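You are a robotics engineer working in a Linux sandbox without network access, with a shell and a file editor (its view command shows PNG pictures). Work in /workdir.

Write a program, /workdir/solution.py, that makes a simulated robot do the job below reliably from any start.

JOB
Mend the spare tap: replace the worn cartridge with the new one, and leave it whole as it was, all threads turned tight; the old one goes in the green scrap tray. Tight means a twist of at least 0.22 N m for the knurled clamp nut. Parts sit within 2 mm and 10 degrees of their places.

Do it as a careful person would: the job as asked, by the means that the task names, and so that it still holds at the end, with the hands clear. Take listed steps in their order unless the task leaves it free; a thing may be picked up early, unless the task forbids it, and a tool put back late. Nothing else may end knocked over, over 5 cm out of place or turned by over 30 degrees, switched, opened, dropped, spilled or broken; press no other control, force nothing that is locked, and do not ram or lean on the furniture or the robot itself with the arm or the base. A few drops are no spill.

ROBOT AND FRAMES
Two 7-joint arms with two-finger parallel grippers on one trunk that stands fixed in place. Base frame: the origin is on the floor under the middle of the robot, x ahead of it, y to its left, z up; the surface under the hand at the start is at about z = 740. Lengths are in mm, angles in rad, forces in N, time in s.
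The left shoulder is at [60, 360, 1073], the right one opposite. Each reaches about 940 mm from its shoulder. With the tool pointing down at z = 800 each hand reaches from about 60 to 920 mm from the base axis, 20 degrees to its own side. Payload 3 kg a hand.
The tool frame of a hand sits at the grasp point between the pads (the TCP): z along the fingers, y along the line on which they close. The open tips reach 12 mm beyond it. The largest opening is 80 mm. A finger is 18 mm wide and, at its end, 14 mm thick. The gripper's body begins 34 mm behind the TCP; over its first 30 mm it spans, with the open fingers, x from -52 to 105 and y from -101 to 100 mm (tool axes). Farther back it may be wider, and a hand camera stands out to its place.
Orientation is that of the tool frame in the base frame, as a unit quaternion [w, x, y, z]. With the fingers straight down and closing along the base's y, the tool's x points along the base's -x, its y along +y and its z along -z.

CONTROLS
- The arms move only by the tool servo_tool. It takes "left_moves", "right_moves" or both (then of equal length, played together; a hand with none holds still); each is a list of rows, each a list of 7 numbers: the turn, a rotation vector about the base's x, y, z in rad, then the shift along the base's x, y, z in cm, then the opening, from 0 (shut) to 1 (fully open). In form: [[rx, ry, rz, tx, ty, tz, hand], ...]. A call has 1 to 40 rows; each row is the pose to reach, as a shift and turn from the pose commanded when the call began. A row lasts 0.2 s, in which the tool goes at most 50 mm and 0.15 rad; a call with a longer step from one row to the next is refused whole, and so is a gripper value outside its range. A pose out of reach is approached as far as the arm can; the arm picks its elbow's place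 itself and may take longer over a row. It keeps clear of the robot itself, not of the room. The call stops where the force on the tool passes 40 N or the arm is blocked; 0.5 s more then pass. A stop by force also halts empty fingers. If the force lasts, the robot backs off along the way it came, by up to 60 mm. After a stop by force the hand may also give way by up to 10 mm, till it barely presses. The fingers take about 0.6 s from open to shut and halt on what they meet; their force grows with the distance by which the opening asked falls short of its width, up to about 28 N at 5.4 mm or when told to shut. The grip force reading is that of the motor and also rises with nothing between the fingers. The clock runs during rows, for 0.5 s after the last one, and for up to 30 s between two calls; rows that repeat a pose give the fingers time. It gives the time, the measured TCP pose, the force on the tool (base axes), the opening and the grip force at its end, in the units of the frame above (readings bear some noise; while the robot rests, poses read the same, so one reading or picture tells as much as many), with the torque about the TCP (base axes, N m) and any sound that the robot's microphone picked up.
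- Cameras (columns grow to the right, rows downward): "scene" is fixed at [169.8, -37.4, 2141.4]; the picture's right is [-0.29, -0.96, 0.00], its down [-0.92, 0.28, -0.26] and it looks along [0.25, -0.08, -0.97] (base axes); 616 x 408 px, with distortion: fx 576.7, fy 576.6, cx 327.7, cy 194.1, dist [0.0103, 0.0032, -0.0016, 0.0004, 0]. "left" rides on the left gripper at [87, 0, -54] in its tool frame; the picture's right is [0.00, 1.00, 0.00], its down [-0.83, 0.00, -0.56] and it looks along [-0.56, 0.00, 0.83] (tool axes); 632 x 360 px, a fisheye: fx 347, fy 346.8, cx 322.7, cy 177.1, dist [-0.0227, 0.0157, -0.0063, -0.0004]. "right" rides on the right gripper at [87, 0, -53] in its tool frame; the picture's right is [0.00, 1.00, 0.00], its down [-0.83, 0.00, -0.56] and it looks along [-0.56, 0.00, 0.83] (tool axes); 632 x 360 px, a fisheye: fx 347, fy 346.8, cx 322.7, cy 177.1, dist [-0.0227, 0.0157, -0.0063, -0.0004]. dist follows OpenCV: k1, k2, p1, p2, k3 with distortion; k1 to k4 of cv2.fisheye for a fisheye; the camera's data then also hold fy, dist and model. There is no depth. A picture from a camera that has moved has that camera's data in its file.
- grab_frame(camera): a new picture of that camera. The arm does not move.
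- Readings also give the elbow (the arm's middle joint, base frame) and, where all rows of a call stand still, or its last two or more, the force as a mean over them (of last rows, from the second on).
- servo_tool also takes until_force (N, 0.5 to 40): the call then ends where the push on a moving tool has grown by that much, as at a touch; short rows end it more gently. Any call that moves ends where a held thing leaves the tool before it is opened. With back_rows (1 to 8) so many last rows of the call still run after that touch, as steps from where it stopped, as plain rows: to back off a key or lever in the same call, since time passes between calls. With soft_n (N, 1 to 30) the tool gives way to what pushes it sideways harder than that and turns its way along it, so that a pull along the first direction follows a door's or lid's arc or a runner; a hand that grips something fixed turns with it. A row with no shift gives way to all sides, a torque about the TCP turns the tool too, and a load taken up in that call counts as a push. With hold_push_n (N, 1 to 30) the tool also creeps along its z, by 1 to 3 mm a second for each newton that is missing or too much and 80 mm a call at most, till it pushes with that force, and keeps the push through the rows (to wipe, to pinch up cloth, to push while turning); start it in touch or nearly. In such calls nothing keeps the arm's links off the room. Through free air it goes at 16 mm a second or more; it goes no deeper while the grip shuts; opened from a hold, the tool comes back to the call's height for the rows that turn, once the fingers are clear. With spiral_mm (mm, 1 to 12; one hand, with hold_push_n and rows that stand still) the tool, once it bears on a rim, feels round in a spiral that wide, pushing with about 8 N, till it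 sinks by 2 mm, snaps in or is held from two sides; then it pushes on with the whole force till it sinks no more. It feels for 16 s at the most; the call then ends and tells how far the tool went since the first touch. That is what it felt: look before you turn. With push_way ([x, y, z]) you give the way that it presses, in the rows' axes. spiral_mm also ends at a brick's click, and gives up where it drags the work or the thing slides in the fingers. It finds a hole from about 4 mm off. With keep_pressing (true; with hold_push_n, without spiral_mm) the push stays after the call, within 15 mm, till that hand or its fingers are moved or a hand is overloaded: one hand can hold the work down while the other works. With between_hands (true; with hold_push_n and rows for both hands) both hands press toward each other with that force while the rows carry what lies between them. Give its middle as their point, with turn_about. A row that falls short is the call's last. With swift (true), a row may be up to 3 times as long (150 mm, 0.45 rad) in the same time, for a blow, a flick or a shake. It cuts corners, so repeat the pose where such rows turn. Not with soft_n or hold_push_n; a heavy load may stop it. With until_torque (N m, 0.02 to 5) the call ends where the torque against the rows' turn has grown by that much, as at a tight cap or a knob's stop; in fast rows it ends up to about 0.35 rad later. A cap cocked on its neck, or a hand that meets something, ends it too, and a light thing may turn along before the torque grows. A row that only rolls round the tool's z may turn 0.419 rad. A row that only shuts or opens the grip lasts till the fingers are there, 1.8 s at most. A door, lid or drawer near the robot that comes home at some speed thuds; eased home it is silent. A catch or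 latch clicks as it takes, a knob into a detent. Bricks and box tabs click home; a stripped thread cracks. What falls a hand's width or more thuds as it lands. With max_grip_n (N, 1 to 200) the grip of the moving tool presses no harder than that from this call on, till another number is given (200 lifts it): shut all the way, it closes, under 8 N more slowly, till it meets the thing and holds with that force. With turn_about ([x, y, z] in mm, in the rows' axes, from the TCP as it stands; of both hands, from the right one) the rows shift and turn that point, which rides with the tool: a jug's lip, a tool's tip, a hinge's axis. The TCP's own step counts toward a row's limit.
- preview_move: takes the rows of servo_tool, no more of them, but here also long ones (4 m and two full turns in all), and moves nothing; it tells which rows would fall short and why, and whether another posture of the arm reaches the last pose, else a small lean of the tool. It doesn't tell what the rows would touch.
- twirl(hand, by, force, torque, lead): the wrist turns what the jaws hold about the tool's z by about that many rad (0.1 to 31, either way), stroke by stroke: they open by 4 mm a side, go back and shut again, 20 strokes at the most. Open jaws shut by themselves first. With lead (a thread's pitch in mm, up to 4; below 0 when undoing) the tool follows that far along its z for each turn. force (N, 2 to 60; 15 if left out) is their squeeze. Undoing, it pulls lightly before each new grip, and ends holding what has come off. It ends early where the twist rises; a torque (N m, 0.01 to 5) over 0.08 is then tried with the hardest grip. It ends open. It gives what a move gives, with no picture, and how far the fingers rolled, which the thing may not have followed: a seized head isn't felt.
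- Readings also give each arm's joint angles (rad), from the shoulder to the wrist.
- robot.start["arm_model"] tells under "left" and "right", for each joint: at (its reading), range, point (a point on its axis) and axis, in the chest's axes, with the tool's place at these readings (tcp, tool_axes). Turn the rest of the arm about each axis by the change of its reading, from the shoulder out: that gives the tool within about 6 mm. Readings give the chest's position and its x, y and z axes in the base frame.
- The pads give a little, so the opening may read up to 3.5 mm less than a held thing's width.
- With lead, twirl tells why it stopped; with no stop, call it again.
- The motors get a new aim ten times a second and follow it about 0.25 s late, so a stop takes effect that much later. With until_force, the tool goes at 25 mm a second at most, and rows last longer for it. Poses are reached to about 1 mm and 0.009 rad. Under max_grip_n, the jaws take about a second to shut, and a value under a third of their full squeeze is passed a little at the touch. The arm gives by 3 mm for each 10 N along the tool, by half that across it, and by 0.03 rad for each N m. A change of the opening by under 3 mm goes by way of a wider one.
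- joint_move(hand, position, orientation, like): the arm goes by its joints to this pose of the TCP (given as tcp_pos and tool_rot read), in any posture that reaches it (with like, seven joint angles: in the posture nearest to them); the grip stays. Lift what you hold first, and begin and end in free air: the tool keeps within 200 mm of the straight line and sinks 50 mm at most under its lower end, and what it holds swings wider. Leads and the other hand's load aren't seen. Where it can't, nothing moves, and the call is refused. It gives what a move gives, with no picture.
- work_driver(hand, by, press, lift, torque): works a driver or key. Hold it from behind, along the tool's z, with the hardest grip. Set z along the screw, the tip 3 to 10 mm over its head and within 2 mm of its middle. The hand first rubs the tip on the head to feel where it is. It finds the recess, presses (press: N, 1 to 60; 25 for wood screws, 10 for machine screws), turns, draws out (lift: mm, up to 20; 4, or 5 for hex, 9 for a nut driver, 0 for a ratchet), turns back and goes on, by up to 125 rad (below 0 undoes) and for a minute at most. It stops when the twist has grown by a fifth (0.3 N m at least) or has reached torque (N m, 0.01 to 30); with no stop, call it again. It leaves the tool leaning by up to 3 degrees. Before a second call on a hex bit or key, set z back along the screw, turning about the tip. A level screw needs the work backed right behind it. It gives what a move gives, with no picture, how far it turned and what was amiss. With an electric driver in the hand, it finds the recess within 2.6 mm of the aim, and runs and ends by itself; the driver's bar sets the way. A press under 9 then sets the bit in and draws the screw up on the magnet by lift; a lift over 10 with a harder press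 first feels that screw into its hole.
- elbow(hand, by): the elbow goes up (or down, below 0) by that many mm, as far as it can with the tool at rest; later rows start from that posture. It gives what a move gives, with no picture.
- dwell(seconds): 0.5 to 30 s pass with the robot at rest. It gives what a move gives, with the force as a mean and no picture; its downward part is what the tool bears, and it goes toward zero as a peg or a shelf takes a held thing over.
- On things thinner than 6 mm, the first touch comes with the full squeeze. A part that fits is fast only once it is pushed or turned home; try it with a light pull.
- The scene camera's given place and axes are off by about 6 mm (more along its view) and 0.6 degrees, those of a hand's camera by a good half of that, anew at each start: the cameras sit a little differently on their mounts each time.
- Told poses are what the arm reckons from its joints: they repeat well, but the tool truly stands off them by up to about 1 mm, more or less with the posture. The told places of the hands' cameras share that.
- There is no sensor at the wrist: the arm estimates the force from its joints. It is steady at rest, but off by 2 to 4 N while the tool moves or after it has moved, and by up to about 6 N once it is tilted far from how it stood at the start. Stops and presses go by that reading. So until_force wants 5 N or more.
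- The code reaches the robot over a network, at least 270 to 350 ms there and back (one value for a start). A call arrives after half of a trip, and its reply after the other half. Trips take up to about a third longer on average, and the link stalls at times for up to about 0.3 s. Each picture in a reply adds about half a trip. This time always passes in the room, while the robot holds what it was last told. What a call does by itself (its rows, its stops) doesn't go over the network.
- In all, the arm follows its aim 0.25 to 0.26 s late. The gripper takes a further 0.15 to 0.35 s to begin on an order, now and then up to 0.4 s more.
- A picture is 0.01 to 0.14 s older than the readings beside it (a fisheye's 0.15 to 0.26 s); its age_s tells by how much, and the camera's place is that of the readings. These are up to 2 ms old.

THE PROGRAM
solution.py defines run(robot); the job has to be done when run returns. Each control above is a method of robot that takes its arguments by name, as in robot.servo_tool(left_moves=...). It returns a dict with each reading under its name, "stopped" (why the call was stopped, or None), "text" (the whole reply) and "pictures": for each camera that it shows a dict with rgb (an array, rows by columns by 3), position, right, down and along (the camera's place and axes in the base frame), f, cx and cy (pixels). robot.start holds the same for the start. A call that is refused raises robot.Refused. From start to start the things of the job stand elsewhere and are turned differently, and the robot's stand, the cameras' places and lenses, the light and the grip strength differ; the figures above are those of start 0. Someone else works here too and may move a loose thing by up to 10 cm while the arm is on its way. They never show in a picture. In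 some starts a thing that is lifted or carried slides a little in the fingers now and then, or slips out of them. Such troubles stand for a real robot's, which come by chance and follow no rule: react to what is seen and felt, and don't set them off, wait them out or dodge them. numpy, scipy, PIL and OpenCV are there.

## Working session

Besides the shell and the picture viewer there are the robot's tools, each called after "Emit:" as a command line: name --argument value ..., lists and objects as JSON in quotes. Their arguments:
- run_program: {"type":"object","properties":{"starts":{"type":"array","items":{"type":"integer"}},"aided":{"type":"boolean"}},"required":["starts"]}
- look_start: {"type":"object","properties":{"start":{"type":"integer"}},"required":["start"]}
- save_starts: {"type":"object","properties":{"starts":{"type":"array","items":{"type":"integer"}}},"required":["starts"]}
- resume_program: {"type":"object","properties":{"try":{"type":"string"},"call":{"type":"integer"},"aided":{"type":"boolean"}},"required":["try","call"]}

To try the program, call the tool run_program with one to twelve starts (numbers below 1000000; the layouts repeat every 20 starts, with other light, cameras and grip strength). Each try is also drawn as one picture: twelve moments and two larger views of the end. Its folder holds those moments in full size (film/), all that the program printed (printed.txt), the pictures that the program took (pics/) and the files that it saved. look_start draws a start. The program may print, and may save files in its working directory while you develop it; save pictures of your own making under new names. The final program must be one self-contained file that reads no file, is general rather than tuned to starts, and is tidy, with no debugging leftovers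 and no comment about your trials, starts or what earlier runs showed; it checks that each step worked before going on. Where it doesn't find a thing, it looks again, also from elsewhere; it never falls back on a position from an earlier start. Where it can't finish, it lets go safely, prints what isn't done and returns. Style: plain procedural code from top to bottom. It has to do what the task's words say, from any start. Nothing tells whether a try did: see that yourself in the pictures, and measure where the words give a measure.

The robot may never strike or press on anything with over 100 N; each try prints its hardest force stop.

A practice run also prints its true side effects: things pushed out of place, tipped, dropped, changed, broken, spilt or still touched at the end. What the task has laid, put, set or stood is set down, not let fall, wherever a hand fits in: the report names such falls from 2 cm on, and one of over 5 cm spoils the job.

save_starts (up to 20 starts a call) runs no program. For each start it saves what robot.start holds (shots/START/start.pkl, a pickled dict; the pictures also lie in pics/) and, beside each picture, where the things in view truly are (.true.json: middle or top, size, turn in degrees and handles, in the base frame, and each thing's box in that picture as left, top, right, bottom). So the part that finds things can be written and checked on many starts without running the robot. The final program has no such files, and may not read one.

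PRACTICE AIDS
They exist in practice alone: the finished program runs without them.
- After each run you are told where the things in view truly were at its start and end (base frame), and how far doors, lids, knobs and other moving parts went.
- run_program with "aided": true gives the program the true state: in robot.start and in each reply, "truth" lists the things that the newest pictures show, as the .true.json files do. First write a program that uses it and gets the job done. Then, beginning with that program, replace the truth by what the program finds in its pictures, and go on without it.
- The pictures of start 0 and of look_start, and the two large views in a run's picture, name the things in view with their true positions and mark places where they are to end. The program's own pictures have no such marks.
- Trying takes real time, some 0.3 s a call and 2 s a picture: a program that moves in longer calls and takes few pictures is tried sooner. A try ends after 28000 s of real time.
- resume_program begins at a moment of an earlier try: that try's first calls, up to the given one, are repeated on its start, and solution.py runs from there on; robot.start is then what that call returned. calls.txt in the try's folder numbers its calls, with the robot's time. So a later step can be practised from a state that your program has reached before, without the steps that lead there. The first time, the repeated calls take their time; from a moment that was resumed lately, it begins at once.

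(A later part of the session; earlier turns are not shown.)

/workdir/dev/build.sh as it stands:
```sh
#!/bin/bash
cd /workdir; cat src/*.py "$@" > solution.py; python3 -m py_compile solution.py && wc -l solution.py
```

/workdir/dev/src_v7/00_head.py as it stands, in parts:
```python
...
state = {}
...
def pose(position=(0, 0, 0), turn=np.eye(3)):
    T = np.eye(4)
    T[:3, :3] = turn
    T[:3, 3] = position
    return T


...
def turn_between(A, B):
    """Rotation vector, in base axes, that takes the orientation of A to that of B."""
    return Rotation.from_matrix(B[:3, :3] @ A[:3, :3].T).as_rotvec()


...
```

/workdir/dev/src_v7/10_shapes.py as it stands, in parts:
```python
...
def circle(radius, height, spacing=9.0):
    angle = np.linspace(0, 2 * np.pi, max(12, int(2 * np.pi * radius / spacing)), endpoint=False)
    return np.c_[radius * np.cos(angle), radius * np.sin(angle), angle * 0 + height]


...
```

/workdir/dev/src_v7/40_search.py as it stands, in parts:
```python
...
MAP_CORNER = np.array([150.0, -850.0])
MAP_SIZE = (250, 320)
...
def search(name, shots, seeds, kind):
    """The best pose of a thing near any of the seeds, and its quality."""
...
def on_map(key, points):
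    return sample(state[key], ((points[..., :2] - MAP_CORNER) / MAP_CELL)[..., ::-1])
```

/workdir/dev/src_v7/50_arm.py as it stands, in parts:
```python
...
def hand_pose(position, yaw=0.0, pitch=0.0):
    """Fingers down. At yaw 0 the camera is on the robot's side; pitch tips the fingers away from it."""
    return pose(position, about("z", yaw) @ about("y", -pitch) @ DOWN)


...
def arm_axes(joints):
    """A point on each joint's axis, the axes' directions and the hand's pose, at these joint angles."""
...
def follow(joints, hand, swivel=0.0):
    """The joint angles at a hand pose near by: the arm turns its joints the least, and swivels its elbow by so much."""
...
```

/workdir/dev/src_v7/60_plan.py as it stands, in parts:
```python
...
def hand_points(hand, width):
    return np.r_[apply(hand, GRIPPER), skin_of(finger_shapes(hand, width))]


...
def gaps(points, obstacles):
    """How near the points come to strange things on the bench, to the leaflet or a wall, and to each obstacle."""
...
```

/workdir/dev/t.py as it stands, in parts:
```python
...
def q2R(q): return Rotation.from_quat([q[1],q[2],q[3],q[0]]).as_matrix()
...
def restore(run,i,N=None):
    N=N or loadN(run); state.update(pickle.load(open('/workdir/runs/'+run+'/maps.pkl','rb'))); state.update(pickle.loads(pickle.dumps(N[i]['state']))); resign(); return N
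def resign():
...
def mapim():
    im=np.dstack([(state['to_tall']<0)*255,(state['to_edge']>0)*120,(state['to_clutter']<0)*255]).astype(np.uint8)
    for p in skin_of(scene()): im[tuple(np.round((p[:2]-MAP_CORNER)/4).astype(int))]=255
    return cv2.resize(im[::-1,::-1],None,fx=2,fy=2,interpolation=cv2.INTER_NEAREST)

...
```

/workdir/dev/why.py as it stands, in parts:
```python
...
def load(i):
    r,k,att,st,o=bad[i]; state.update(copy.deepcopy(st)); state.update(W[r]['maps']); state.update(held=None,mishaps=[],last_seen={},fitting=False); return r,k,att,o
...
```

```bash
cd /workdir && grep -n -B22 -A14 "t=617 " runs/043_start70/log.txt | cut -c1-215; echo; grep -n -A75 "DROP nut" runs/043_start68/log.txt | grep -v "shot " | cut -c1-215
```

```text
392-     shot 57
393-     t=560 [445.  -73.7 973.4] y-60 t0 F[-1.2, 0.2, 1.1] Tz-0.05 w79.9 g0 q[ 0.  -0.1  0.6  2.4  0.1  0.8  1.6] el=-311  
394-     shot 58
395-   search ring resting q=0.81 c=[ 485.4 -134.8  778.8] yaw -0.0 tilt 0.5  TRUE ring(c=[486.0, -135.0, 779.0] yaw -70 tilt 0) 
396-   examine ring 0.81 q=0.81 c=[ 485.4 -134.8  778.8] yaw -0.0 tilt 0.5  TRUE ring(c=[486.0, -135.0, 779.0] yaw -70 tilt 0) 1.2s
397-# pick ring
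398-   plan_grasp ring None 0.1s
399-   plan_grasp ring cost 1012.6 hand [ 486.4 -133.1  790.4] y60 lean 44 fall 0.0 0.9s
400-     t=568 [ 502.1 -106.1  973.1] y60 t44 F[0.1, 1.9, 0.4] Tz0.32 w48.0 g0 q[ 0.1  0.5  0.7  1.7 -0.5  1.8 -0.1] el=-295  
401-     t=570 [ 501.5 -106.1  823. ] y60 t44 F[-0.6, 2.9, 1.0] Tz0.43 w48.0 g0 q[ 0.1  0.8  0.6  1.7 -0.6  1.6 -0. ] el=-283  
402-     shot 59
403-   confirm ring True q=0.61 c=[ 485.4 -134.9  778.8] yaw -0.0 tilt 0.5  TRUE ring(c=[486.0, -135.0, 779.0] yaw -70 tilt 0) 
404-     t=573 [ 486.3 -133.3  790.5] y60 t44 F[-1.4, 3.5, 1.9] Tz0.45 w48.0 g0 q[ 0.1  0.8  0.6  1.8 -0.7  1.5 -0. ] el=-295  
405-     t=575 [ 486.4 -133.1  790.6] y60 t44 F[-1.4, 3.2, 1.5] Tz0.41 w33.9 g25 q[ 0.1  0.8  0.6  1.8 -0.7  1.5 -0. ] el=-295  
406-     t=578 [ 502.4 -106.6  822.7] y60 t44 F[0.1, 0.9, 0.4] Tz0.20 w33.9 g25 q[ 0.1  0.8  0.6  1.7 -0.6  1.6 -0. ] el=-283  
407-     shot 60
408-   check_grasp ring True q=0.60 c=[ 501.2 -108.7  813.3] yaw -0.0 tilt 2.6 | grasp [-7.8 -0.  11.8] yaw -60.0 tilt 138.7 was [-9.8 -0.  13.2] yaw -60.0 tilt 136.5 TRUE ring(c=[502.0, -108.0, 812.0] yaw -70 tilt 
409-# set_down ring
410-   plan_rest ring cost 89.1 hand [ 358.5 -425.2  755.8] y110 lean 44 fall 0.0 25.0s
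411-     t=608 [ 502.  -105.7  976.5] y60 t44 F[-1.5, 1.5, 1.0] Tz0.29 w33.9 g25 q[ 0.1  0.5  0.7  1.7 -0.5  1.8 -0.1] el=-294  
412-# swivel_to ring
413-     t=610 [ 501.3 -105.6  976.5] y60 t44 F[0.1, 2.5, 2.1] Tz0.25 w33.9 g25 q[ 0.5  0.4  0.2  1.7 -0.3  1.7 -0.3] el=-250  
414:     t=617 [ 357.6 -420.   981.4] y108 t45 F[1.4, 3.1, 2.6] Tz-0.06 w33.9 g26 q[ 0.4 -0.7 -0.3  3.  -1.2  1.1 -1. ] el=-441 STOP stopped in row 13: the arm was blocked (forearm on something outside) 
415-     t=619 [ 356.1 -424.2  981.6] y107 t45 F[0.0, 2.8, 1.3] Tz0.03 w33.9 g25 q[ 0.4 -0.7 -0.3  3.  -1.2  1.1 -1. ] el=-440 STOP stopped in row 2: the arm was blocked (forearm on something outside) 
416-  !! set_down ring the arm did not get through
417-@ 272 put_back ring
418-# set_down ring
419-   plan_rest ring cost 56.3 hand [578.5  54.8 755.8] y110 lean 44 fall 0.0 24.4s
420-     t=645 [ 356.7 -424.7  981.3] y106 t45 F[0.9, 3.7, 1.4] Tz-0.20 w33.9 g25 q[ 0.4 -0.7 -0.3  3.  -1.2  1.1 -1. ] el=-439  
421-# swivel_to ring
422-     t=647 [ 357.  -424.8  981.2] y107 t45 F[0.3, 2.1, 2.2] Tz-0.04 w33.9 g25 q[ 0.2 -0.7 -0.1  3.  -1.1  1.  -1. ] el=-403  
423-     t=651 [577.6  54.9 979.6] y110 t44 F[0.6, 2.3, -1.2] Tz-0.14 w33.9 g25 q[ 0.7  0.7  0.2  1.3 -0.8  1.6 -0.8] el=-176  
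424-     t=654 [578.9  54.7 791.4] y110 t44 F[-1.1, 3.1, 1.7] Tz0.01 w33.9 g25 q[ 0.7  1.   0.2  1.3 -0.8  1.4 -0.7] el=-147  
425-     shot 61
426-   check_grasp ring True q=0.56 c=[579.8  52.4 781.1] yaw 50.1 tilt 0.8 | grasp [-8.4 -0.  12.4] yaw -60.0 tilt 135.6 was [-9.8 -0.  13.2] yaw -60.0 tilt 136.5 TRUE ring(c=[580.0, 53.0, 780.0] yaw -20 tilt 0) 
427-     t=657 [578.9  54.9 764.4] y110 t44 F[0.5, 3.1, 0.5] Tz0.09 w33.9 g25 q[ 0.7  1.   0.2  1.3 -0.8  1.4 -0.7] el=-142  
428-     t=659 [578.6  54.9 755.4] y110 t44 F[0.1, 3.4, 3.4] Tz-0.15 w33.9 g25 q[ 0.7  1.1  0.2  1.3 -0.8  1.4 -0.7] el=-140 STOP stopped in row 6: TOUCH 

295:  ** DROP nut at [442.8  42.4 949. ]
296-  !! put_on nut injected drop
297-@ 192 put_back nut
298-     t=395 [420.5  20.2 948.9] y-15 t0 F[1.3, -0.3, 1.5] Tz0.09 w79.9 g0 q[ 0.6  0.1  0.2  2.3 -0.   0.8  1.1] el=-281  
299-     t=397 [421.2  20.3 869.2] y-15 t0 F[0.8, -2.4, 0.7] Tz-0.05 w79.9 g0 q[ 0.6  0.3  0.2  2.3 -0.1  0.6  1.1] el=-252  
301-     t=399 [421.1  19.8 943.6] y-15 t0 F[-1.5, -0.2, 1.1] Tz-0.02 w79.9 g0 q[ 0.6  0.1  0.2  2.3 -0.   0.7  1.1] el=-280  
302-     t=403 [445.2 -61.6 943.8] y90 t0 F[-0.5, -2.5, 0.3] Tz0.09 w79.9 g0 q[ 0.5  0.   0.2  2.4 -0.   0.7 -0.9] el=-307  
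304-   search nut resting q=0.60 c=[445.7 110.2 752.3] yaw 61.3 tilt 179.3  TRUE nut(c=[445.0, 112.0, 753.0] yaw 47 tilt 180) 
305-   examine nut 0.60 q=0.60 c=[445.7 110.2 752.3] yaw 61.3 tilt 179.3  TRUE nut(c=[445.0, 112.0, 753.0] yaw 47 tilt 180) 1.3s
306-# pick nut
307-   plan_grasp nut None 0.0s
308-   plan_grasp nut cost 2036.9 hand [444.6 114.2 756.7] y105 lean 44 fall 4.1 0.8s
309-     t=409 [435.6 144.5 943.5] y105 t44 F[0.1, 1.6, 1.0] Tz-0.04 w62.9 g0 q[ 1.   0.8  0.2  1.3 -0.6  1.7 -0.6] el=-125  
310-     t=410 [436.4 143.9 788.7] y105 t44 F[0.5, 0.4, 0.7] Tz0.16 w62.9 g0 q[ 1.   1.   0.2  1.3 -0.6  1.5 -0.5] el=-95  
312-   confirm nut True q=0.50 c=[446.2 111.  752.3] yaw 65.7 tilt 179.3  TRUE nut(c=[445.0, 112.0, 753.0] yaw 47 tilt 180) 
313-     t=414 [444.8 116.3 757.9] y109 t44 F[0.4, 2.2, 5.2] Tz0.02 w62.9 g0 q[ 0.9  1.   0.2  1.4 -0.7  1.4 -0.5] el=-106  
314-     t=416 [444.8 115.8 758. ] y109 t44 F[-0.1, 0.6, 5.3] Tz0.04 w50.0 g28 q[ 0.9  1.   0.2  1.4 -0.7  1.4 -0.5] el=-106  
315-     t=419 [433.9 144.6 789.4] y109 t44 F[-0.1, 1.3, -1.9] Tz-0.08 w50.0 g28 q[ 1.   1.   0.2  1.3 -0.7  1.5 -0.5] el=-99  
317-   check_grasp nut True q=0.59 c=[436.3 138.  784. ] yaw -114.4 tilt 177.6 | grasp [ 9.9 -0.  -1. ] yaw 105.0 tilt 41.4 was [ 9.9 -0.  -1. ] yaw 105.0 tilt 41.4 TRUE nut(c=[435.0, 140.0, 784.0] yaw 46 tilt 180) 
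318-# set_down nut
319-   plan_rest nut cost 98.0 hand [353.1  73.  780.2] y-10 lean 39 fall 6.5 18.4s
320-     t=470 [434.4 144.3 978.5] y109 t44 F[-0.3, 0.4, -0.9] Tz0.11 w50.0 g28 q[ 1.   0.7  0.2  1.3 -0.6  1.7 -0.6] el=-135  
321-# swivel_to nut
322-     t=472 [434.2 144.3 978.7] y109 t44 F[-1.1, 1.1, -0.1] Tz0.17 w50.0 g28 q[ 1.3  0.7 -0.3  1.4 -0.4  1.6 -0.8] el=-114  
323-# swivel_to nut
324-     t=474 [434.1 144.3 978.5] y109 t44 F[1.2, 0.9, -0.8] Tz-0.03 w50.0 g28 q[ 1.6  0.8 -0.7  1.4 -0.1  1.6 -0.9] el=-89  
325-     t=475 [434.3 144.2 980.4] y109 t44 F[-0.3, -0.6, -0.2] Tz0.22 w50.0 g28 q[ 1.6  0.8 -0.7  1.4 -0.1  1.6 -0.9] el=-89  
326-     t=480 [352.9  73.3 979.8] y-10 t39 F[1.5, 2.8, 0.1] Tz-0.08 w50.0 g28 q[ 2.7  0.7 -1.5  2.4  0.1  0.5  1.3] el=-192  
327-     t=482 [353.3  73.3 815.3] y-10 t39 F[-0.7, 2.3, 1.0] Tz-0.11 w50.0 g27 q[ 2.3  0.9 -1.   2.4  0.2  0.2  1.4] el=-106  
329-   check_grasp nut True q=0.45 c=[355.6  72.9 808.4] yaw 94.7 tilt 99.4 | grasp [11.2 -0.  -2.8] yaw 105.0 tilt 42.1 was [ 9.9 -0.  -1. ] yaw 105.0 tilt 41.4 TRUE nut(c=[356.0, 73.0, 809.0] yaw -95 tilt 98) 
330-     t=486 [352.7  72.6 787.8] y-10 t39 F[-0.1, 2.8, 1.2] Tz-0.18 w50.0 g28 q[ 2.2  0.9 -1.   2.4  0.2  0.2  1.4] el=-93  
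331-     t=488 [353.9  73.2 780.4] y-10 t39 F[-0.3, 1.4, -0.6] Tz-0.03 w50.0 g28 q[ 2.2  0.9 -0.9  2.4  0.2  0.2  1.4] el=-89  
332-     t=489 [353.8  73.2 780.5] y-10 t39 F[-0.9, 2.3, 1.6] Tz-0.07 w57.7 g0 q[ 2.2  0.9 -0.9  2.4  0.2  0.2  1.4] el=-89  
333-     t=491 [322.1  78.6 819.3] y-10 t38 F[2.0, 3.2, 2.4] Tz-0.18 w57.7 g0 q[ 2.4  0.9 -1.1  2.4  0.2  0.3  1.4] el=-119  
334-@ 297 put_back nut
335-     t=493 [322.5  78.3 869.6] y-10 t38 F[1.6, 2.5, 2.4] Tz-0.29 w79.9 g0 q[ 2.5  0.8 -1.2  2.5  0.2  0.3  1.4] el=-147  
336-     t=496 [342.8  58.5 870.2] y30 t0 F[-0.1, -1.0, -0.3] Tz0.13 w79.9 g0 q[ 1.7  0.3 -0.7  2.4  0.3  0.6  0.2] el=-205  
337-     t=497 [342.8  59.  864.8] y30 t0 F[0.0, -0.2, 1.9] Tz0.13 w79.9 g0 q[ 1.7  0.3 -0.7  2.4  0.3  0.6  0.2] el=-200  
339-     t=501 [347.2  88.3 865.1] y-45 t0 F[0.2, -1.7, 1.3] Tz0.18 w79.9 g0 q[ 1.9  0.4 -0.8  2.3  0.6  0.7  1.4] el=-165  
341-   search nut resting q=0.49 c=[355.9  79.1 764.3] yaw -8.9 tilt 88.9  TRUE nut(c=[354.0, 80.0, 765.0] yaw -99 tilt 90) 
342-   search nut leaning q=0.48 c=[356.   78.8 764.2] yaw -9.5 tilt 88.7  TRUE nut(c=[354.0, 80.0, 765.0] yaw -99 tilt 90) 5.5s
343-   examine nut 0.49 q=0.49 c=[355.9  79.1 764.3] yaw -8.9 tilt 88.9  TRUE nut(c=[354.0, 80.0, 765.0] yaw -99 tilt 90) 7.3s
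344-# pick nut
345-   plan_grasp nut None 0.0s
346-   plan_grasp nut cost 1038.5 hand [359.3  79.9 769.2] y-14 lean 35 fall 0.6 0.7s
347-     t=514 [383.9  85.5 865.3] y-13 t35 F[-2.0, -1.7, -1.6] Tz0.09 w62.9 g0 q[ 1.3  0.7 -0.6  1.8  0.6  1.4  0.7] el=-127  
348-     t=515 [384.8  85.7 805.6] y-14 t35 F[-2.7, -2.5, 0.1] Tz0.05 w62.9 g0 q[ 1.3  0.8 -0.6  1.7  0.7  1.4  0.6] el=-106  
350-   confirm nut True q=0.46 c=[355.6  79.2 764.3] yaw -8.4 tilt 88.9  TRUE nut(c=[354.0, 80.0, 765.0] yaw -99 tilt 90) 
351-     t=519 [358.5  80.1 769.2] y-13 t35 F[-2.2, -3.4, 0.3] Tz-0.09 w62.9 g0 q[ 1.3  0.8 -0.5  1.8  0.7  1.3  0.6] el=-100  
352-     t=520 [358.5  80.1 769. ] y-13 t35 F[-1.3, -2.0, 1.4] Tz-0.04 w49.6 g28 q[ 1.3  0.8 -0.5  1.8  0.7  1.3  0.6] el=-98  
353-     t=523 [384.   86.3 806.4] y-13 t35 F[-1.0, -3.3, -1.8] Tz-0.02 w49.6 g28 q[ 1.3  0.8 -0.5  1.7  0.7  1.4  0.7] el=-107  
355-   check_grasp nut True q=0.45 c=[381.   85.9 803.2] yaw -8.7 tilt 88.0 | grasp [11.5  0.  11.7] yaw 15.1 tilt 124.0 was [10.6  0.  12.8] yaw 15.1 tilt 123.1 TRUE nut(c=[380.0, 87.0, 802.0] yaw -99 tilt 90) 
356-# set_down nut
357-   plan_rest nut cost 57.6 hand [ 523.3 -352.   767.5] y130 lean 32 fall 1.1 1.2s
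358-     t=529 [383.6  86.4 969.8] y-13 t35 F[-2.2, -2.1, -1.8] Tz0.12 w49.6 g28 q[ 1.4  0.5 -0.6  1.7  0.6  1.6  0.8] el=-161  
359-     t=534 [ 510.7 -313.   969.4] y118 t30 F[-2.3, -2.1, -1.7] Tz-0.14 w49.6 g28 q[ 0.8  0.1 -0.9  2.2  0.4  1.3 -2.3] el=-335  
360-     t=536 [ 523.8 -352.5  969.7] y130 t32 F[-2.9, -2.2, -1.3] Tz-0.18 w49.6 g28 q[ 0.7  0.2 -0.9  2.2  0.5  1.4 -2.7] el=-334  
361-     t=538 [ 523.3 -351.7  802.2] y130 t32 F[-2.4, -2.7, 0.2] Tz-0.13 w49.6 g28 q[ 0.6  0.6 -0.7  2.2  0.8  1.1 -3. ] el=-278  
363-   check_grasp nut True q=0.42 c=[ 514.5 -341.2  798.9] yaw 145.2 tilt 12.5 | grasp [-5.6  0.  22.3] yaw 15.1 tilt 160.6 was [10.6  0.  12.8] yaw 15.1 tilt 123.1 TRUE nut(c=[522.0, -349.0, 798.0] yaw 17 tilt 26)
364-     t=542 [ 523.2 -352.   775.5] y130 t32 F[-1.6, 0.1, -0.8] Tz0.07 w49.6 g28 q[ 0.6  0.7 -0.7  2.1  0.9  1.1 -3. ] el=-271  
365-     t=544 [ 523.1 -352.4  767.6] y130 t32 F[-1.3, -0.1, -0.5] Tz0.16 w49.6 g28 q[ 0.6  0.7 -0.7  2.1  0.9  1.1 -3. ] el=-272  
366-     t=545 [ 523.2 -352.4  767.7] y130 t32 F[-1.4, -0.6, 0.8] Tz0.10 w57.4 g0 q[ 0.6  0.7 -0.7  2.1  0.9  1.1 -3. ] el=-272  
367-     t=547 [ 540.6 -373.   810.2] y130 t32 F[-1.6, -1.7, -0.8] Tz-0.14 w57.4 g0 q[ 0.6  0.6 -0.7  2.1  0.8  1.2 -3. ] el=-283  
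369-   confirm nut True q=0.57 c=[ 523.4 -352.9  752.7] yaw 145.2 tilt 0.0  TRUE nut(c=[522.0, -351.0, 753.0] yaw 13 tilt 0) 
370-@ 327 put_back nut
```

```bash
cd /workdir && grep -n "shot" runs/043_start68/log.txt | awk -F: '$1>295 && $1<320' ; cat > dev/g3.py <<'EOF'
exec(open('/workdir/dev/t.py').read())
run=sys.argv[1]; i=int(sys.argv[2]); N=restore(run,i)
im=mapim()
def px(p): c=(np.array(p[:2])-MAP_CORNER)/4; return int(2*(MAP_SIZE[1]-1-c[1])),int(2*(MAP_SIZE[0]-1-c[0]))
for p in [(385,158),(425,158),(385,203),(425,203),(385,248),(425,248),(515,128),(515,198),(605,178)]: cv2.circle(im,px(p),3,(0,255,255),1)
h=hand_pose((444.8,116.3,757.9),109,0)
H=pose(N[i]['tcp'],q2R(N[i]['rot'])); H[:3,3]=(444.8,116.3,757.9)
P=hand_points(H,63); 
for p in P[P[:,2]<790]: cv2.circle(im,px(p),0,(255,255,0),1)
print(gaps(P,[]), P[:,2].min())
pic=cv2.resize(N[i]['pic']['rgb'][:,:,::-1],(878,500))
cv2.imwrite('/workdir/dev/a.png',np.hstack([im,pic]))
EOF
python3 dev/g3.py 043_start68 48
```

```text
300:     shot 41
303:     shot 42
311:     shot 43
316:     shot 44
[ 0.   35.77] 731.7822372835927
```

```bash
cd /workdir && python3 dev/g3.py 043_start68 43
```

```text
[ 0.   16.73] 742.5744598466584
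```

View /workdir/dev/a.png

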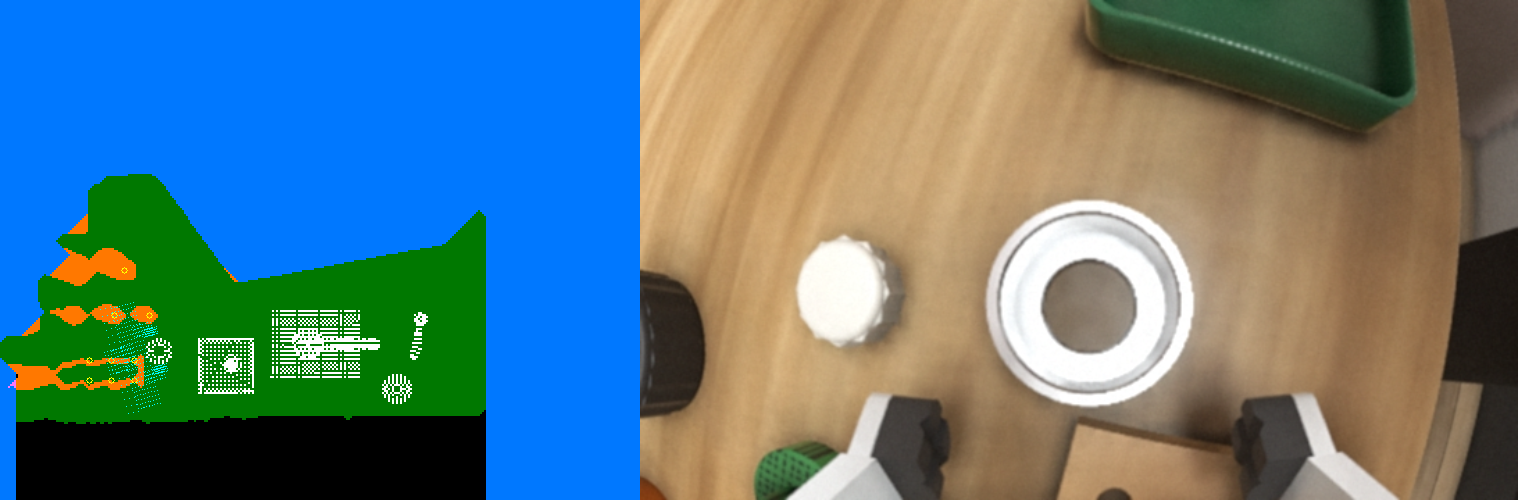

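```bash
cd /workdir && cat dev/c7.py; sed -n 130,137p runs/043_start67/calls.txt | cut -c1-150; cat > solution.py <<'EOF'
import numpy as np
def show(w,r): print(w, round(r['clock'],1), r['right_tcp_pos'], r['right_joint angles'], r['right_elbow'], r['right_force'], r.get('stopped'), '|', r['text'][:160].replace('\n',' '))
def run(robot):
    show('start',robot.start)
    for by in (10,30,100,100):
        try: show('elbow %d'%by,robot.elbow(hand='right',by=by))
        except robot.Refused as e: print('refused',e)
    show('up',robot.servo_tool(right_moves=[[0,0,0,0,0,3*i,1] for i in range(1,4)]))
    show('elbow',robot.elbow(hand='right',by=100))
EOF
```

```text
RESUME=('031_start36',102,2)
130 273.2 s servo_tool
131 275.4 s servo_tool
132 278.3 s servo_tool
133 279.8 s servo_tool
134 281.7 s servo_tool
135 283.3 s servo_tool
136 284.3 s servo_tool
137 285.6 s servo_tool
```

Emit:
resume_program --try "043_start67" --call 134

```text
start 67: the program ran to its end; ended at 291 s after 6 calls; force stops 0; side effects: none; picture: runs/044_start67/film.png
truly, at the start (base frame, mm): new cartridge middle [411.0, -82.0, 779.0], turned 1.0 degrees; spare tap lever middle [476.0, -187.0, 902.0], turned -90.0 degrees; brass dome middle [510.0, -187.0, 869.0], turned -90.0 degrees; green scrap tray top [555.0, 39.0, 744.0], turned -179.0 degrees; tap leaflet middle [725.0, -103.0, 888.0], turned -101.0 degrees; spare tap body middle [510.0, -225.0, 808.0], turned -90.0 degrees; salt cap middle [655.0, 178.0, 756.0], turned -90.0 degrees; knurled hub nut middle [565.0, 128.0, 749.0], turned -90.0 degrees; green scrap tray middle [555.0, 39.0, 754.0], turned -179.0 degrees; salt strainer middle [565.0, 198.0, 756.0], turned -90.0 degrees; pump cover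 middle [655.0, 273.0, 757.0], turned -90.0 degrees; blue jet middle [475.0, 158.0, 757.0], turned -90.0 degrees; white jet middle [475.0, 203.0, 757.0], turned -90.0 degrees
truly, at the end (base frame, mm): new cartridge middle [411.0, -82.0, 779.0], turned 1.0 degrees; spare tap lever middle [527.0, -407.0, 752.0], turned -100.0 degrees; knurled clamp nut middle [509.0, -187.0, 868.0], turned 56.0 degrees; brass dome middle [550.0, -66.0, 761.0], turned -10.0 degrees; worn cartridge middle [509.0, -186.0, 868.0], turned -90.0 degrees; green scrap tray top [555.0, 39.0, 744.0], turned -179.0 degrees; spare tap body middle [509.0, -225.0, 808.0], turned -90.0 degrees; tap leaflet middle [725.0, -103.0, 888.0], turned -101.0 degrees; green scrap tray middle [555.0, 39.0, 754.0], turned -179.0 degrees; knurled hub nut middle [565.0, 128.0, 749.0], turned -90.0 degrees; blue jet middle [475.0, 158.0, 757.0], turned -90.0 degrees; blue jet middle [435.0, 158.0, 757.0], turned -90.0 degrees
start 281.7 [507.8, -185.9, 926.8] [-1.122, 0.384, 1.477, 2.424, -0.578, 0.764, -1.611] [188.0, -438.0, 1363.2] [0.3, -0.8, 1.1] None | clock: 281.7 left_tcp_pos: [400.8, 429.4, 1200.0] left_tool_rot: [0.0, 0.0, 1.0, 0.0] left_force: [0.5, 1.0, 0.3] left_torque: [-0.27, 0.27, -0.13] left_grip_wi
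elbow 10 282.9 [507.9, -185.9, 926.8] [-1.115, 0.347, 1.466, 2.429, -0.529, 0.745, -1.644] [185.0, -428.0, 1367.0] [-0.6, -0.1, 1.0] None | clock: 282.9 left_tcp_pos: [400.9, 428.9, 1200.2] left_tool_rot: [0.0, 0.0, 1.0, 0.0] left_force: [0.6, 0.6, 0.3] left_torque: [-0.12, 0.38, -0.2] left_grip_wid
elbow 30 284.4 [507.8, -185.4, 927.0] [-1.0, 0.143, 1.36, 2.449, -0.234, 0.674, -1.854] [161.9, -369.1, 1383.0] [-1.9, 0.8, 1.8] None | clock: 284.4 left_tcp_pos: [400.7, 429.5, 1200.1] left_tool_rot: [0.0, 0.0, 1.0, 0.0] left_force: [0.4, -0.5, 0.6] left_torque: [-0.12, 0.09, -0.22] left_grip_w
elbow 100 285.5 [508.0, -186.0, 926.8] [-1.0, 0.145, 1.36, 2.449, -0.236, 0.674, -1.852] [161.9, -369.1, 1383.0] [-0.8, 0.1, 1.4] None | clock: 285.5 left_tcp_pos: [400.8, 429.1, 1200.1] left_tool_rot: [0.0, 0.0, 1.0, 0.0] left_force: [0.6, -1.0, 0.9] left_torque: [-0.09, 0.28, -0.1] left_grip_wi
elbow 100 286.8 [508.0, -186.0, 926.8] [-1.0, 0.145, 1.36, 2.449, -0.236, 0.674, -1.852] [161.9, -369.1, 1383.0] [-0.7, -0.1, 1.7] None | clock: 286.8 left_tcp_pos: [400.8, 429.1, 1200.2] left_tool_rot: [0.0, 0.0, 1.0, 0.0] left_force: [0.3, -1.1, 0.7] left_torque: [-0.07, 0.26, -0.12] left_grip_w
up 288.4 [507.6, -185.8, 1017.1] [-1.567, 0.346, 1.977, 2.36, -0.398, 0.958, -1.726] [136.0, -436.0, 1381.1] [-0.4, -0.4, 1.3] None | clock: 288.4 left_tcp_pos: [401.0, 428.9, 1200.1] left_tool_rot: [0.0, 0.0, 1.0, 0.0] left_force: [0.9, -1.4, 0.1] left_torque: [0.07, 0.2, -0.07] left_grip_wid
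elbow 290.4 [507.6, -185.8, 1017.3] [-2.239, 0.155, 2.618, 2.372, -0.103, 0.904, -1.946] [105.9, -368.1, 1395.9] [-1.1, -0.5, 2.0] None | clock: 290.4 left_tcp_pos: [400.8, 429.2, 1200.1] left_tool_rot: [0.0, 0.0, 1.0, 0.0] left_force: [0.6, 0.5, -0.3] left_torque: [-0.09, 0.04, -0.17] left_grip_w
```

```bash
cd /workdir && dev/build.sh && cat > dev/g4.py <<'EOF'
exec(open('/workdir/dev/t.py').read())
import re
Q=[]
for f in glob.glob('/workdir/runs/04[23]*/log.txt'):
    for l in open(f):
        m=re.search(r' q\[([^\]]*)\]',l)
        if m: Q.append(np.array(m.group(1).split(),float))
Q=np.array(Q); rng=np.random.default_rng(0)
for step in (0.35,0.7):
    D=[]
    for q in Q[rng.choice(len(Q),300)]:
        H=arm_axes(q)[2]; q2=q
        for _ in range(int(round(step/0.35))): q2=follow(q2,H,0.35)
        M=arm_axes((q+q2)/2)[2]; D.append([*(M-H)[:3,3],np.degrees(np.linalg.norm(turn_between(H,M)))])
    D=np.array(D); print(step,np.percentile(np.linalg.norm(D[:,:3],axis=1),[50,95,100]),D[:,2].min(),D[:,3].max())
for f in sorted(glob.glob('/workdir/runs/04[23]*/log.txt')):
    L=open(f).read(); q=np.array([m.split() for m in re.findall(r' q\[([^\]]*)\]',L)],float); el=np.array(re.findall(r'el=(-?\d+)',L),float)
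    state.update(pickle.load(open(f.replace('log.txt','maps.pkl'),'rb')))
    print(f.split('/')[-2],'q2',q[:,2].min(),q[:,2].max(),'q3',q[:,3].min(),q[:,3].max(),'el',el.min(),'room',on_map('to_tall',np.array([[250,el.min()]])).round(),'swivels',L.count('# swivel_to'))
EOF
python3 dev/g4.py
```

```text
1782 solution.py
0.35 [0.87 2.37 2.93] -2.474037830519819 0.45980467072776016
0.7 [ 3.18  9.57 12.89] -9.99476630444451 1.973445265312881
042_start56 q2 -0.2 0.5 q3 1.6 2.7 el -433.0 room [207.] swivels 0
042_start57 q2 -0.0 0.5 q3 1.5 2.6 el -370.0 room [174.] swivels 0
042_start58 q2 -0.1 0.6 q3 1.6 2.8 el -402.0 room [142.] swivels 0
042_start59 q2 -0.2 0.5 q3 1.4 2.6 el -390.0 room [154.] swivels 0
042_start60 q2 -0.1 0.5 q3 1.4 2.4 el -389.0 room [151.] swivels 1
042_start61 q2 -0.1 0.5 q3 1.8 2.8 el -379.0 room [161.] swivels 0
042_start62 q2 -0.0 0.6 q3 1.5 2.5 el -414.0 room [178.] swivels 0
042_start63 q2 -0.2 0.5 q3 1.1 2.3 el -377.0 room [167.] swivels 0
042_start64 q2 -0.2 0.5 q3 1.3 2.6 el -396.0 room [148.] swivels 0
042_start66 q2 -0.1 0.5 q3 1.5 2.3 el -378.0 room [166.] swivels 0
043_start67 q2 0.0 2.8 q3 1.8 2.5 el -450.0 room [94.] swivels 16
043_start68 q2 -1.5 1.1 q3 1.0 3.0 el -421.0 room [123.] swivels 10
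043_start69 q2 -0.1 0.7 q3 1.0 2.5 el -406.0 room [134.] swivels 0
043_start70 q2 -0.3 0.7 q3 1.2 3.0 el -441.0 room [103.] swivels 3
043_start71 q2 -0.1 0.5 q3 1.6 2.6 el -400.0 room [140.] swivels 1
043_start72 q2 -0.1 0.6 q3 1.7 2.6 el -400.0 room [144.] swivels 0
```

```bash
cd /workdir && sed -n '236,300p' runs/043_start67/log.txt | sed 's/F\[[^]]*\] Tz[-0-9.]* //' | cut -c1-190
```

```text
     t=316 [ 507.6 -193.2  925. ] y138 t1 w79.9 g0 q[-1.1  0.3  1.5  2.4 -0.5  0.7 -1.7] el=-413  
  !! examine body the arm did not get through
  !! locate body the arm did not get through
@ 158 take_off nut
     t=318 [ 507.7 -193.7  972. ] y138 t1 w79.9 g0 q[-1.4  0.3  1.8  2.4 -0.4  0.9 -1.7] el=-432  
# swivel_to 
     t=320 [ 507.3 -193.7  972. ] y138 t0 w79.9 g0 q[-1.7  0.2  2.   2.4 -0.2  0.8 -1.9] el=-379  
     t=321 [ 508.  -193.3 1069.9] y137 t1 w79.9 g0 q[-1.8  0.4  2.2  2.3 -0.3  1.1 -1.8] el=-440 STOP stopped in row 4: the arm was blocked (forearm on something outside) 
     t=323 [ 507.9 -193.3  972.5] y137 t1 w79.9 g0 q[-1.6  0.2  2.   2.4 -0.2  0.8 -1.9] el=-382  
  !! examine body the arm did not get through
  !! locate body the arm did not get through
@ 162 take_off nut
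     t=325 [ 507.9 -193.4  972.6] y137 t1 w79.9 g0 q[-1.6  0.2  2.   2.4 -0.2  0.8 -1.9] el=-382  
# swivel_to 
     t=326 [ 507.9 -193.3  972.5] y137 t1 w79.9 g0 q[-1.7  0.1  2.1  2.4 -0.2  0.8 -1.9] el=-372  
     t=328 [ 508.1 -193.6 1081.1] y137 t1 w79.9 g0 q[-1.8  0.4  2.2  2.3 -0.3  1.1 -1.8] el=-434  
     t=333 [ 426.4 -105.8 1080. ] y-30 t0 w79.9 g0 q[-1.8  0.4  2.5  2.4 -0.3  1.1  1.3] el=-431  
     t=335 [ 419.1  -97.2 1079.8] y-45 t0 w79.9 g0 q[-1.8  0.4  2.5  2.4 -0.3  1.1  1.6] el=-432  
     shot 24
     t=337 [ 419.1  -97.3 1079.8] y-45 t0 w79.9 g0 q[-1.8  0.4  2.5  2.4 -0.3  1.1  1.6] el=-432  
# swivel_to 
     t=338 [ 419.   -97.2 1079.9] y-45 t0 w79.9 g0 q[-1.9  0.4  2.6  2.4 -0.2  1.1  1.6] el=-421  
# swivel_to 
     t=340 [ 419.1  -97.4 1079.8] y-45 t0 w79.9 g0 q[-2.1  0.3  2.7  2.4 -0.2  1.1  1.5] el=-407  
     t=341 [ 419.2  -97.4 1079.8] y-45 t0 w79.9 g0 q[-2.1  0.3  2.7  2.4 -0.2  1.1  1.5] el=-407  
     t=343 [ 418.3 -132.3 1075.4] y-26 t1 w79.9 g0 q[-2.   0.4  2.6  2.4 -0.3  1.1  1.2] el=-440 STOP stopped in row 4: the arm was blocked 
     t=345 [ 418.7  -97.1 1079.9] y-45 t0 w79.9 g0 q[-1.9  0.4  2.5  2.4 -0.2  1.1  1.6] el=-427  
  !! examine body the arm did not get through
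  !! locate body the arm did not get through
@ 174 take_off nut
     t=346 [ 418.7  -97.2 1081. ] y-45 t0 w79.9 g0 q[-1.9  0.4  2.5  2.4 -0.2  1.1  1.6] el=-428  
     shot 25
     t=349 [ 418.7  -97.3 1081. ] y-45 t0 w79.9 g0 q[-1.9  0.4  2.5  2.4 -0.2  1.1  1.6] el=-428  
# swivel_to 
     t=350 [ 418.5  -97.4 1081. ] y-45 t0 w79.9 g0 q[-2.1  0.3  2.7  2.4 -0.1  1.1  1.5] el=-406  
     t=353 [ 435.4 -136.1 1080.1] y-21 t0 w79.9 g0 q[-2.   0.4  2.6  2.4 -0.2  1.1  1.1] el=-435 STOP stopped in row 5: the arm was blocked (forearm on something outside) 
     t=354 [ 419.1  -97.2 1080.6] y-45 t1 w79.9 g0 q[-1.9  0.4  2.5  2.4 -0.2  1.1  1.6] el=-426  
  !! examine body the arm did not get through
  !! locate body the arm did not get through
@ 180 take_off nut
     t=356 [ 418.5  -97.7 1080.7] y-45 t0 w79.9 g0 q[-1.9  0.4  2.5  2.4 -0.2  1.1  1.6] el=-428  
     shot 26
     t=358 [ 418.5  -97.6 1080.7] y-45 t0 w79.9 g0 q[-1.9  0.4  2.5  2.4 -0.2  1.1  1.6] el=-428  
# swivel_to 
     t=360 [ 418.3  -97.4 1080.7] y-45 t0 w79.9 g0 q[-2.   0.4  2.6  2.4 -0.2  1.1  1.6] el=-418  
     t=361 [ 418.4  -98.  1155.6] y-45 t0 w79.9 g0 q[-1.8  0.4  2.6  2.2 -0.2  1.3  1.6] el=-441  
     t=362 [ 431.6 -107.9 1155.1] y-33 t0 w79.9 g0 q[-1.8  0.5  2.5  2.2 -0.3  1.3  1.4] el=-450 STOP stopped in row 3: the arm was blocked 
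     t=364 [ 418.3  -97.5 1155.8] y-45 t0 w79.9 g0 q[-1.8  0.5  2.5  2.2 -0.3  1.3  1.7] el=-448  
  !! examine body the arm did not get through
  !! locate body the arm did not get through
@ 187 take_off nut
     t=365 [ 419.1  -98.2 1080.3] y-45 t0 w79.9 g0 q[-1.8  0.4  2.5  2.4 -0.3  1.1  1.6] el=-434  
     shot 27
     t=367 [ 419.1  -98.3 1080.4] y-45 t0 w79.9 g0 q[-1.8  0.4  2.5  2.4 -0.3  1.1  1.6] el=-434  
# swivel_to 
     t=369 [ 419.2  -98.3 1080.4] y-45 t0 w79.9 g0 q[-1.9  0.4  2.6  2.4 -0.2  1.1  1.6] el=-423  
# swivel_to 
     t=370 [ 418.9  -98.  1080.6] y-45 t0 w79.9 g0 q[-2.1  0.3  2.7  2.4 -0.2  1.1  1.5] el=-408  
     t=372 [ 415.6 -132.  1078.4] y-28 t0 w79.9 g0 q[-2.1  0.4  2.7  2.5 -0.2  1.1  1.2] el=-437 STOP stopped in row 4: the arm was blocked (forearm on something outside) 
     t=374 [ 419.3  -98.3 1080.2] y-45 t0 w79.9 g0 q[-1.9  0.4  2.5  2.4 -0.2  1.1  1.6] el=-426  
  !! examine body the arm did not get through
  !! locate body the arm did not get through
@ 194 take_off nut
     t=376 [ 444.4  -77.  1080. ] y-60 t0 w79.9 g0 q[-1.9  0.3  2.5  2.3 -0.2  1.1  1.8] el=-391  
     shot 28
```

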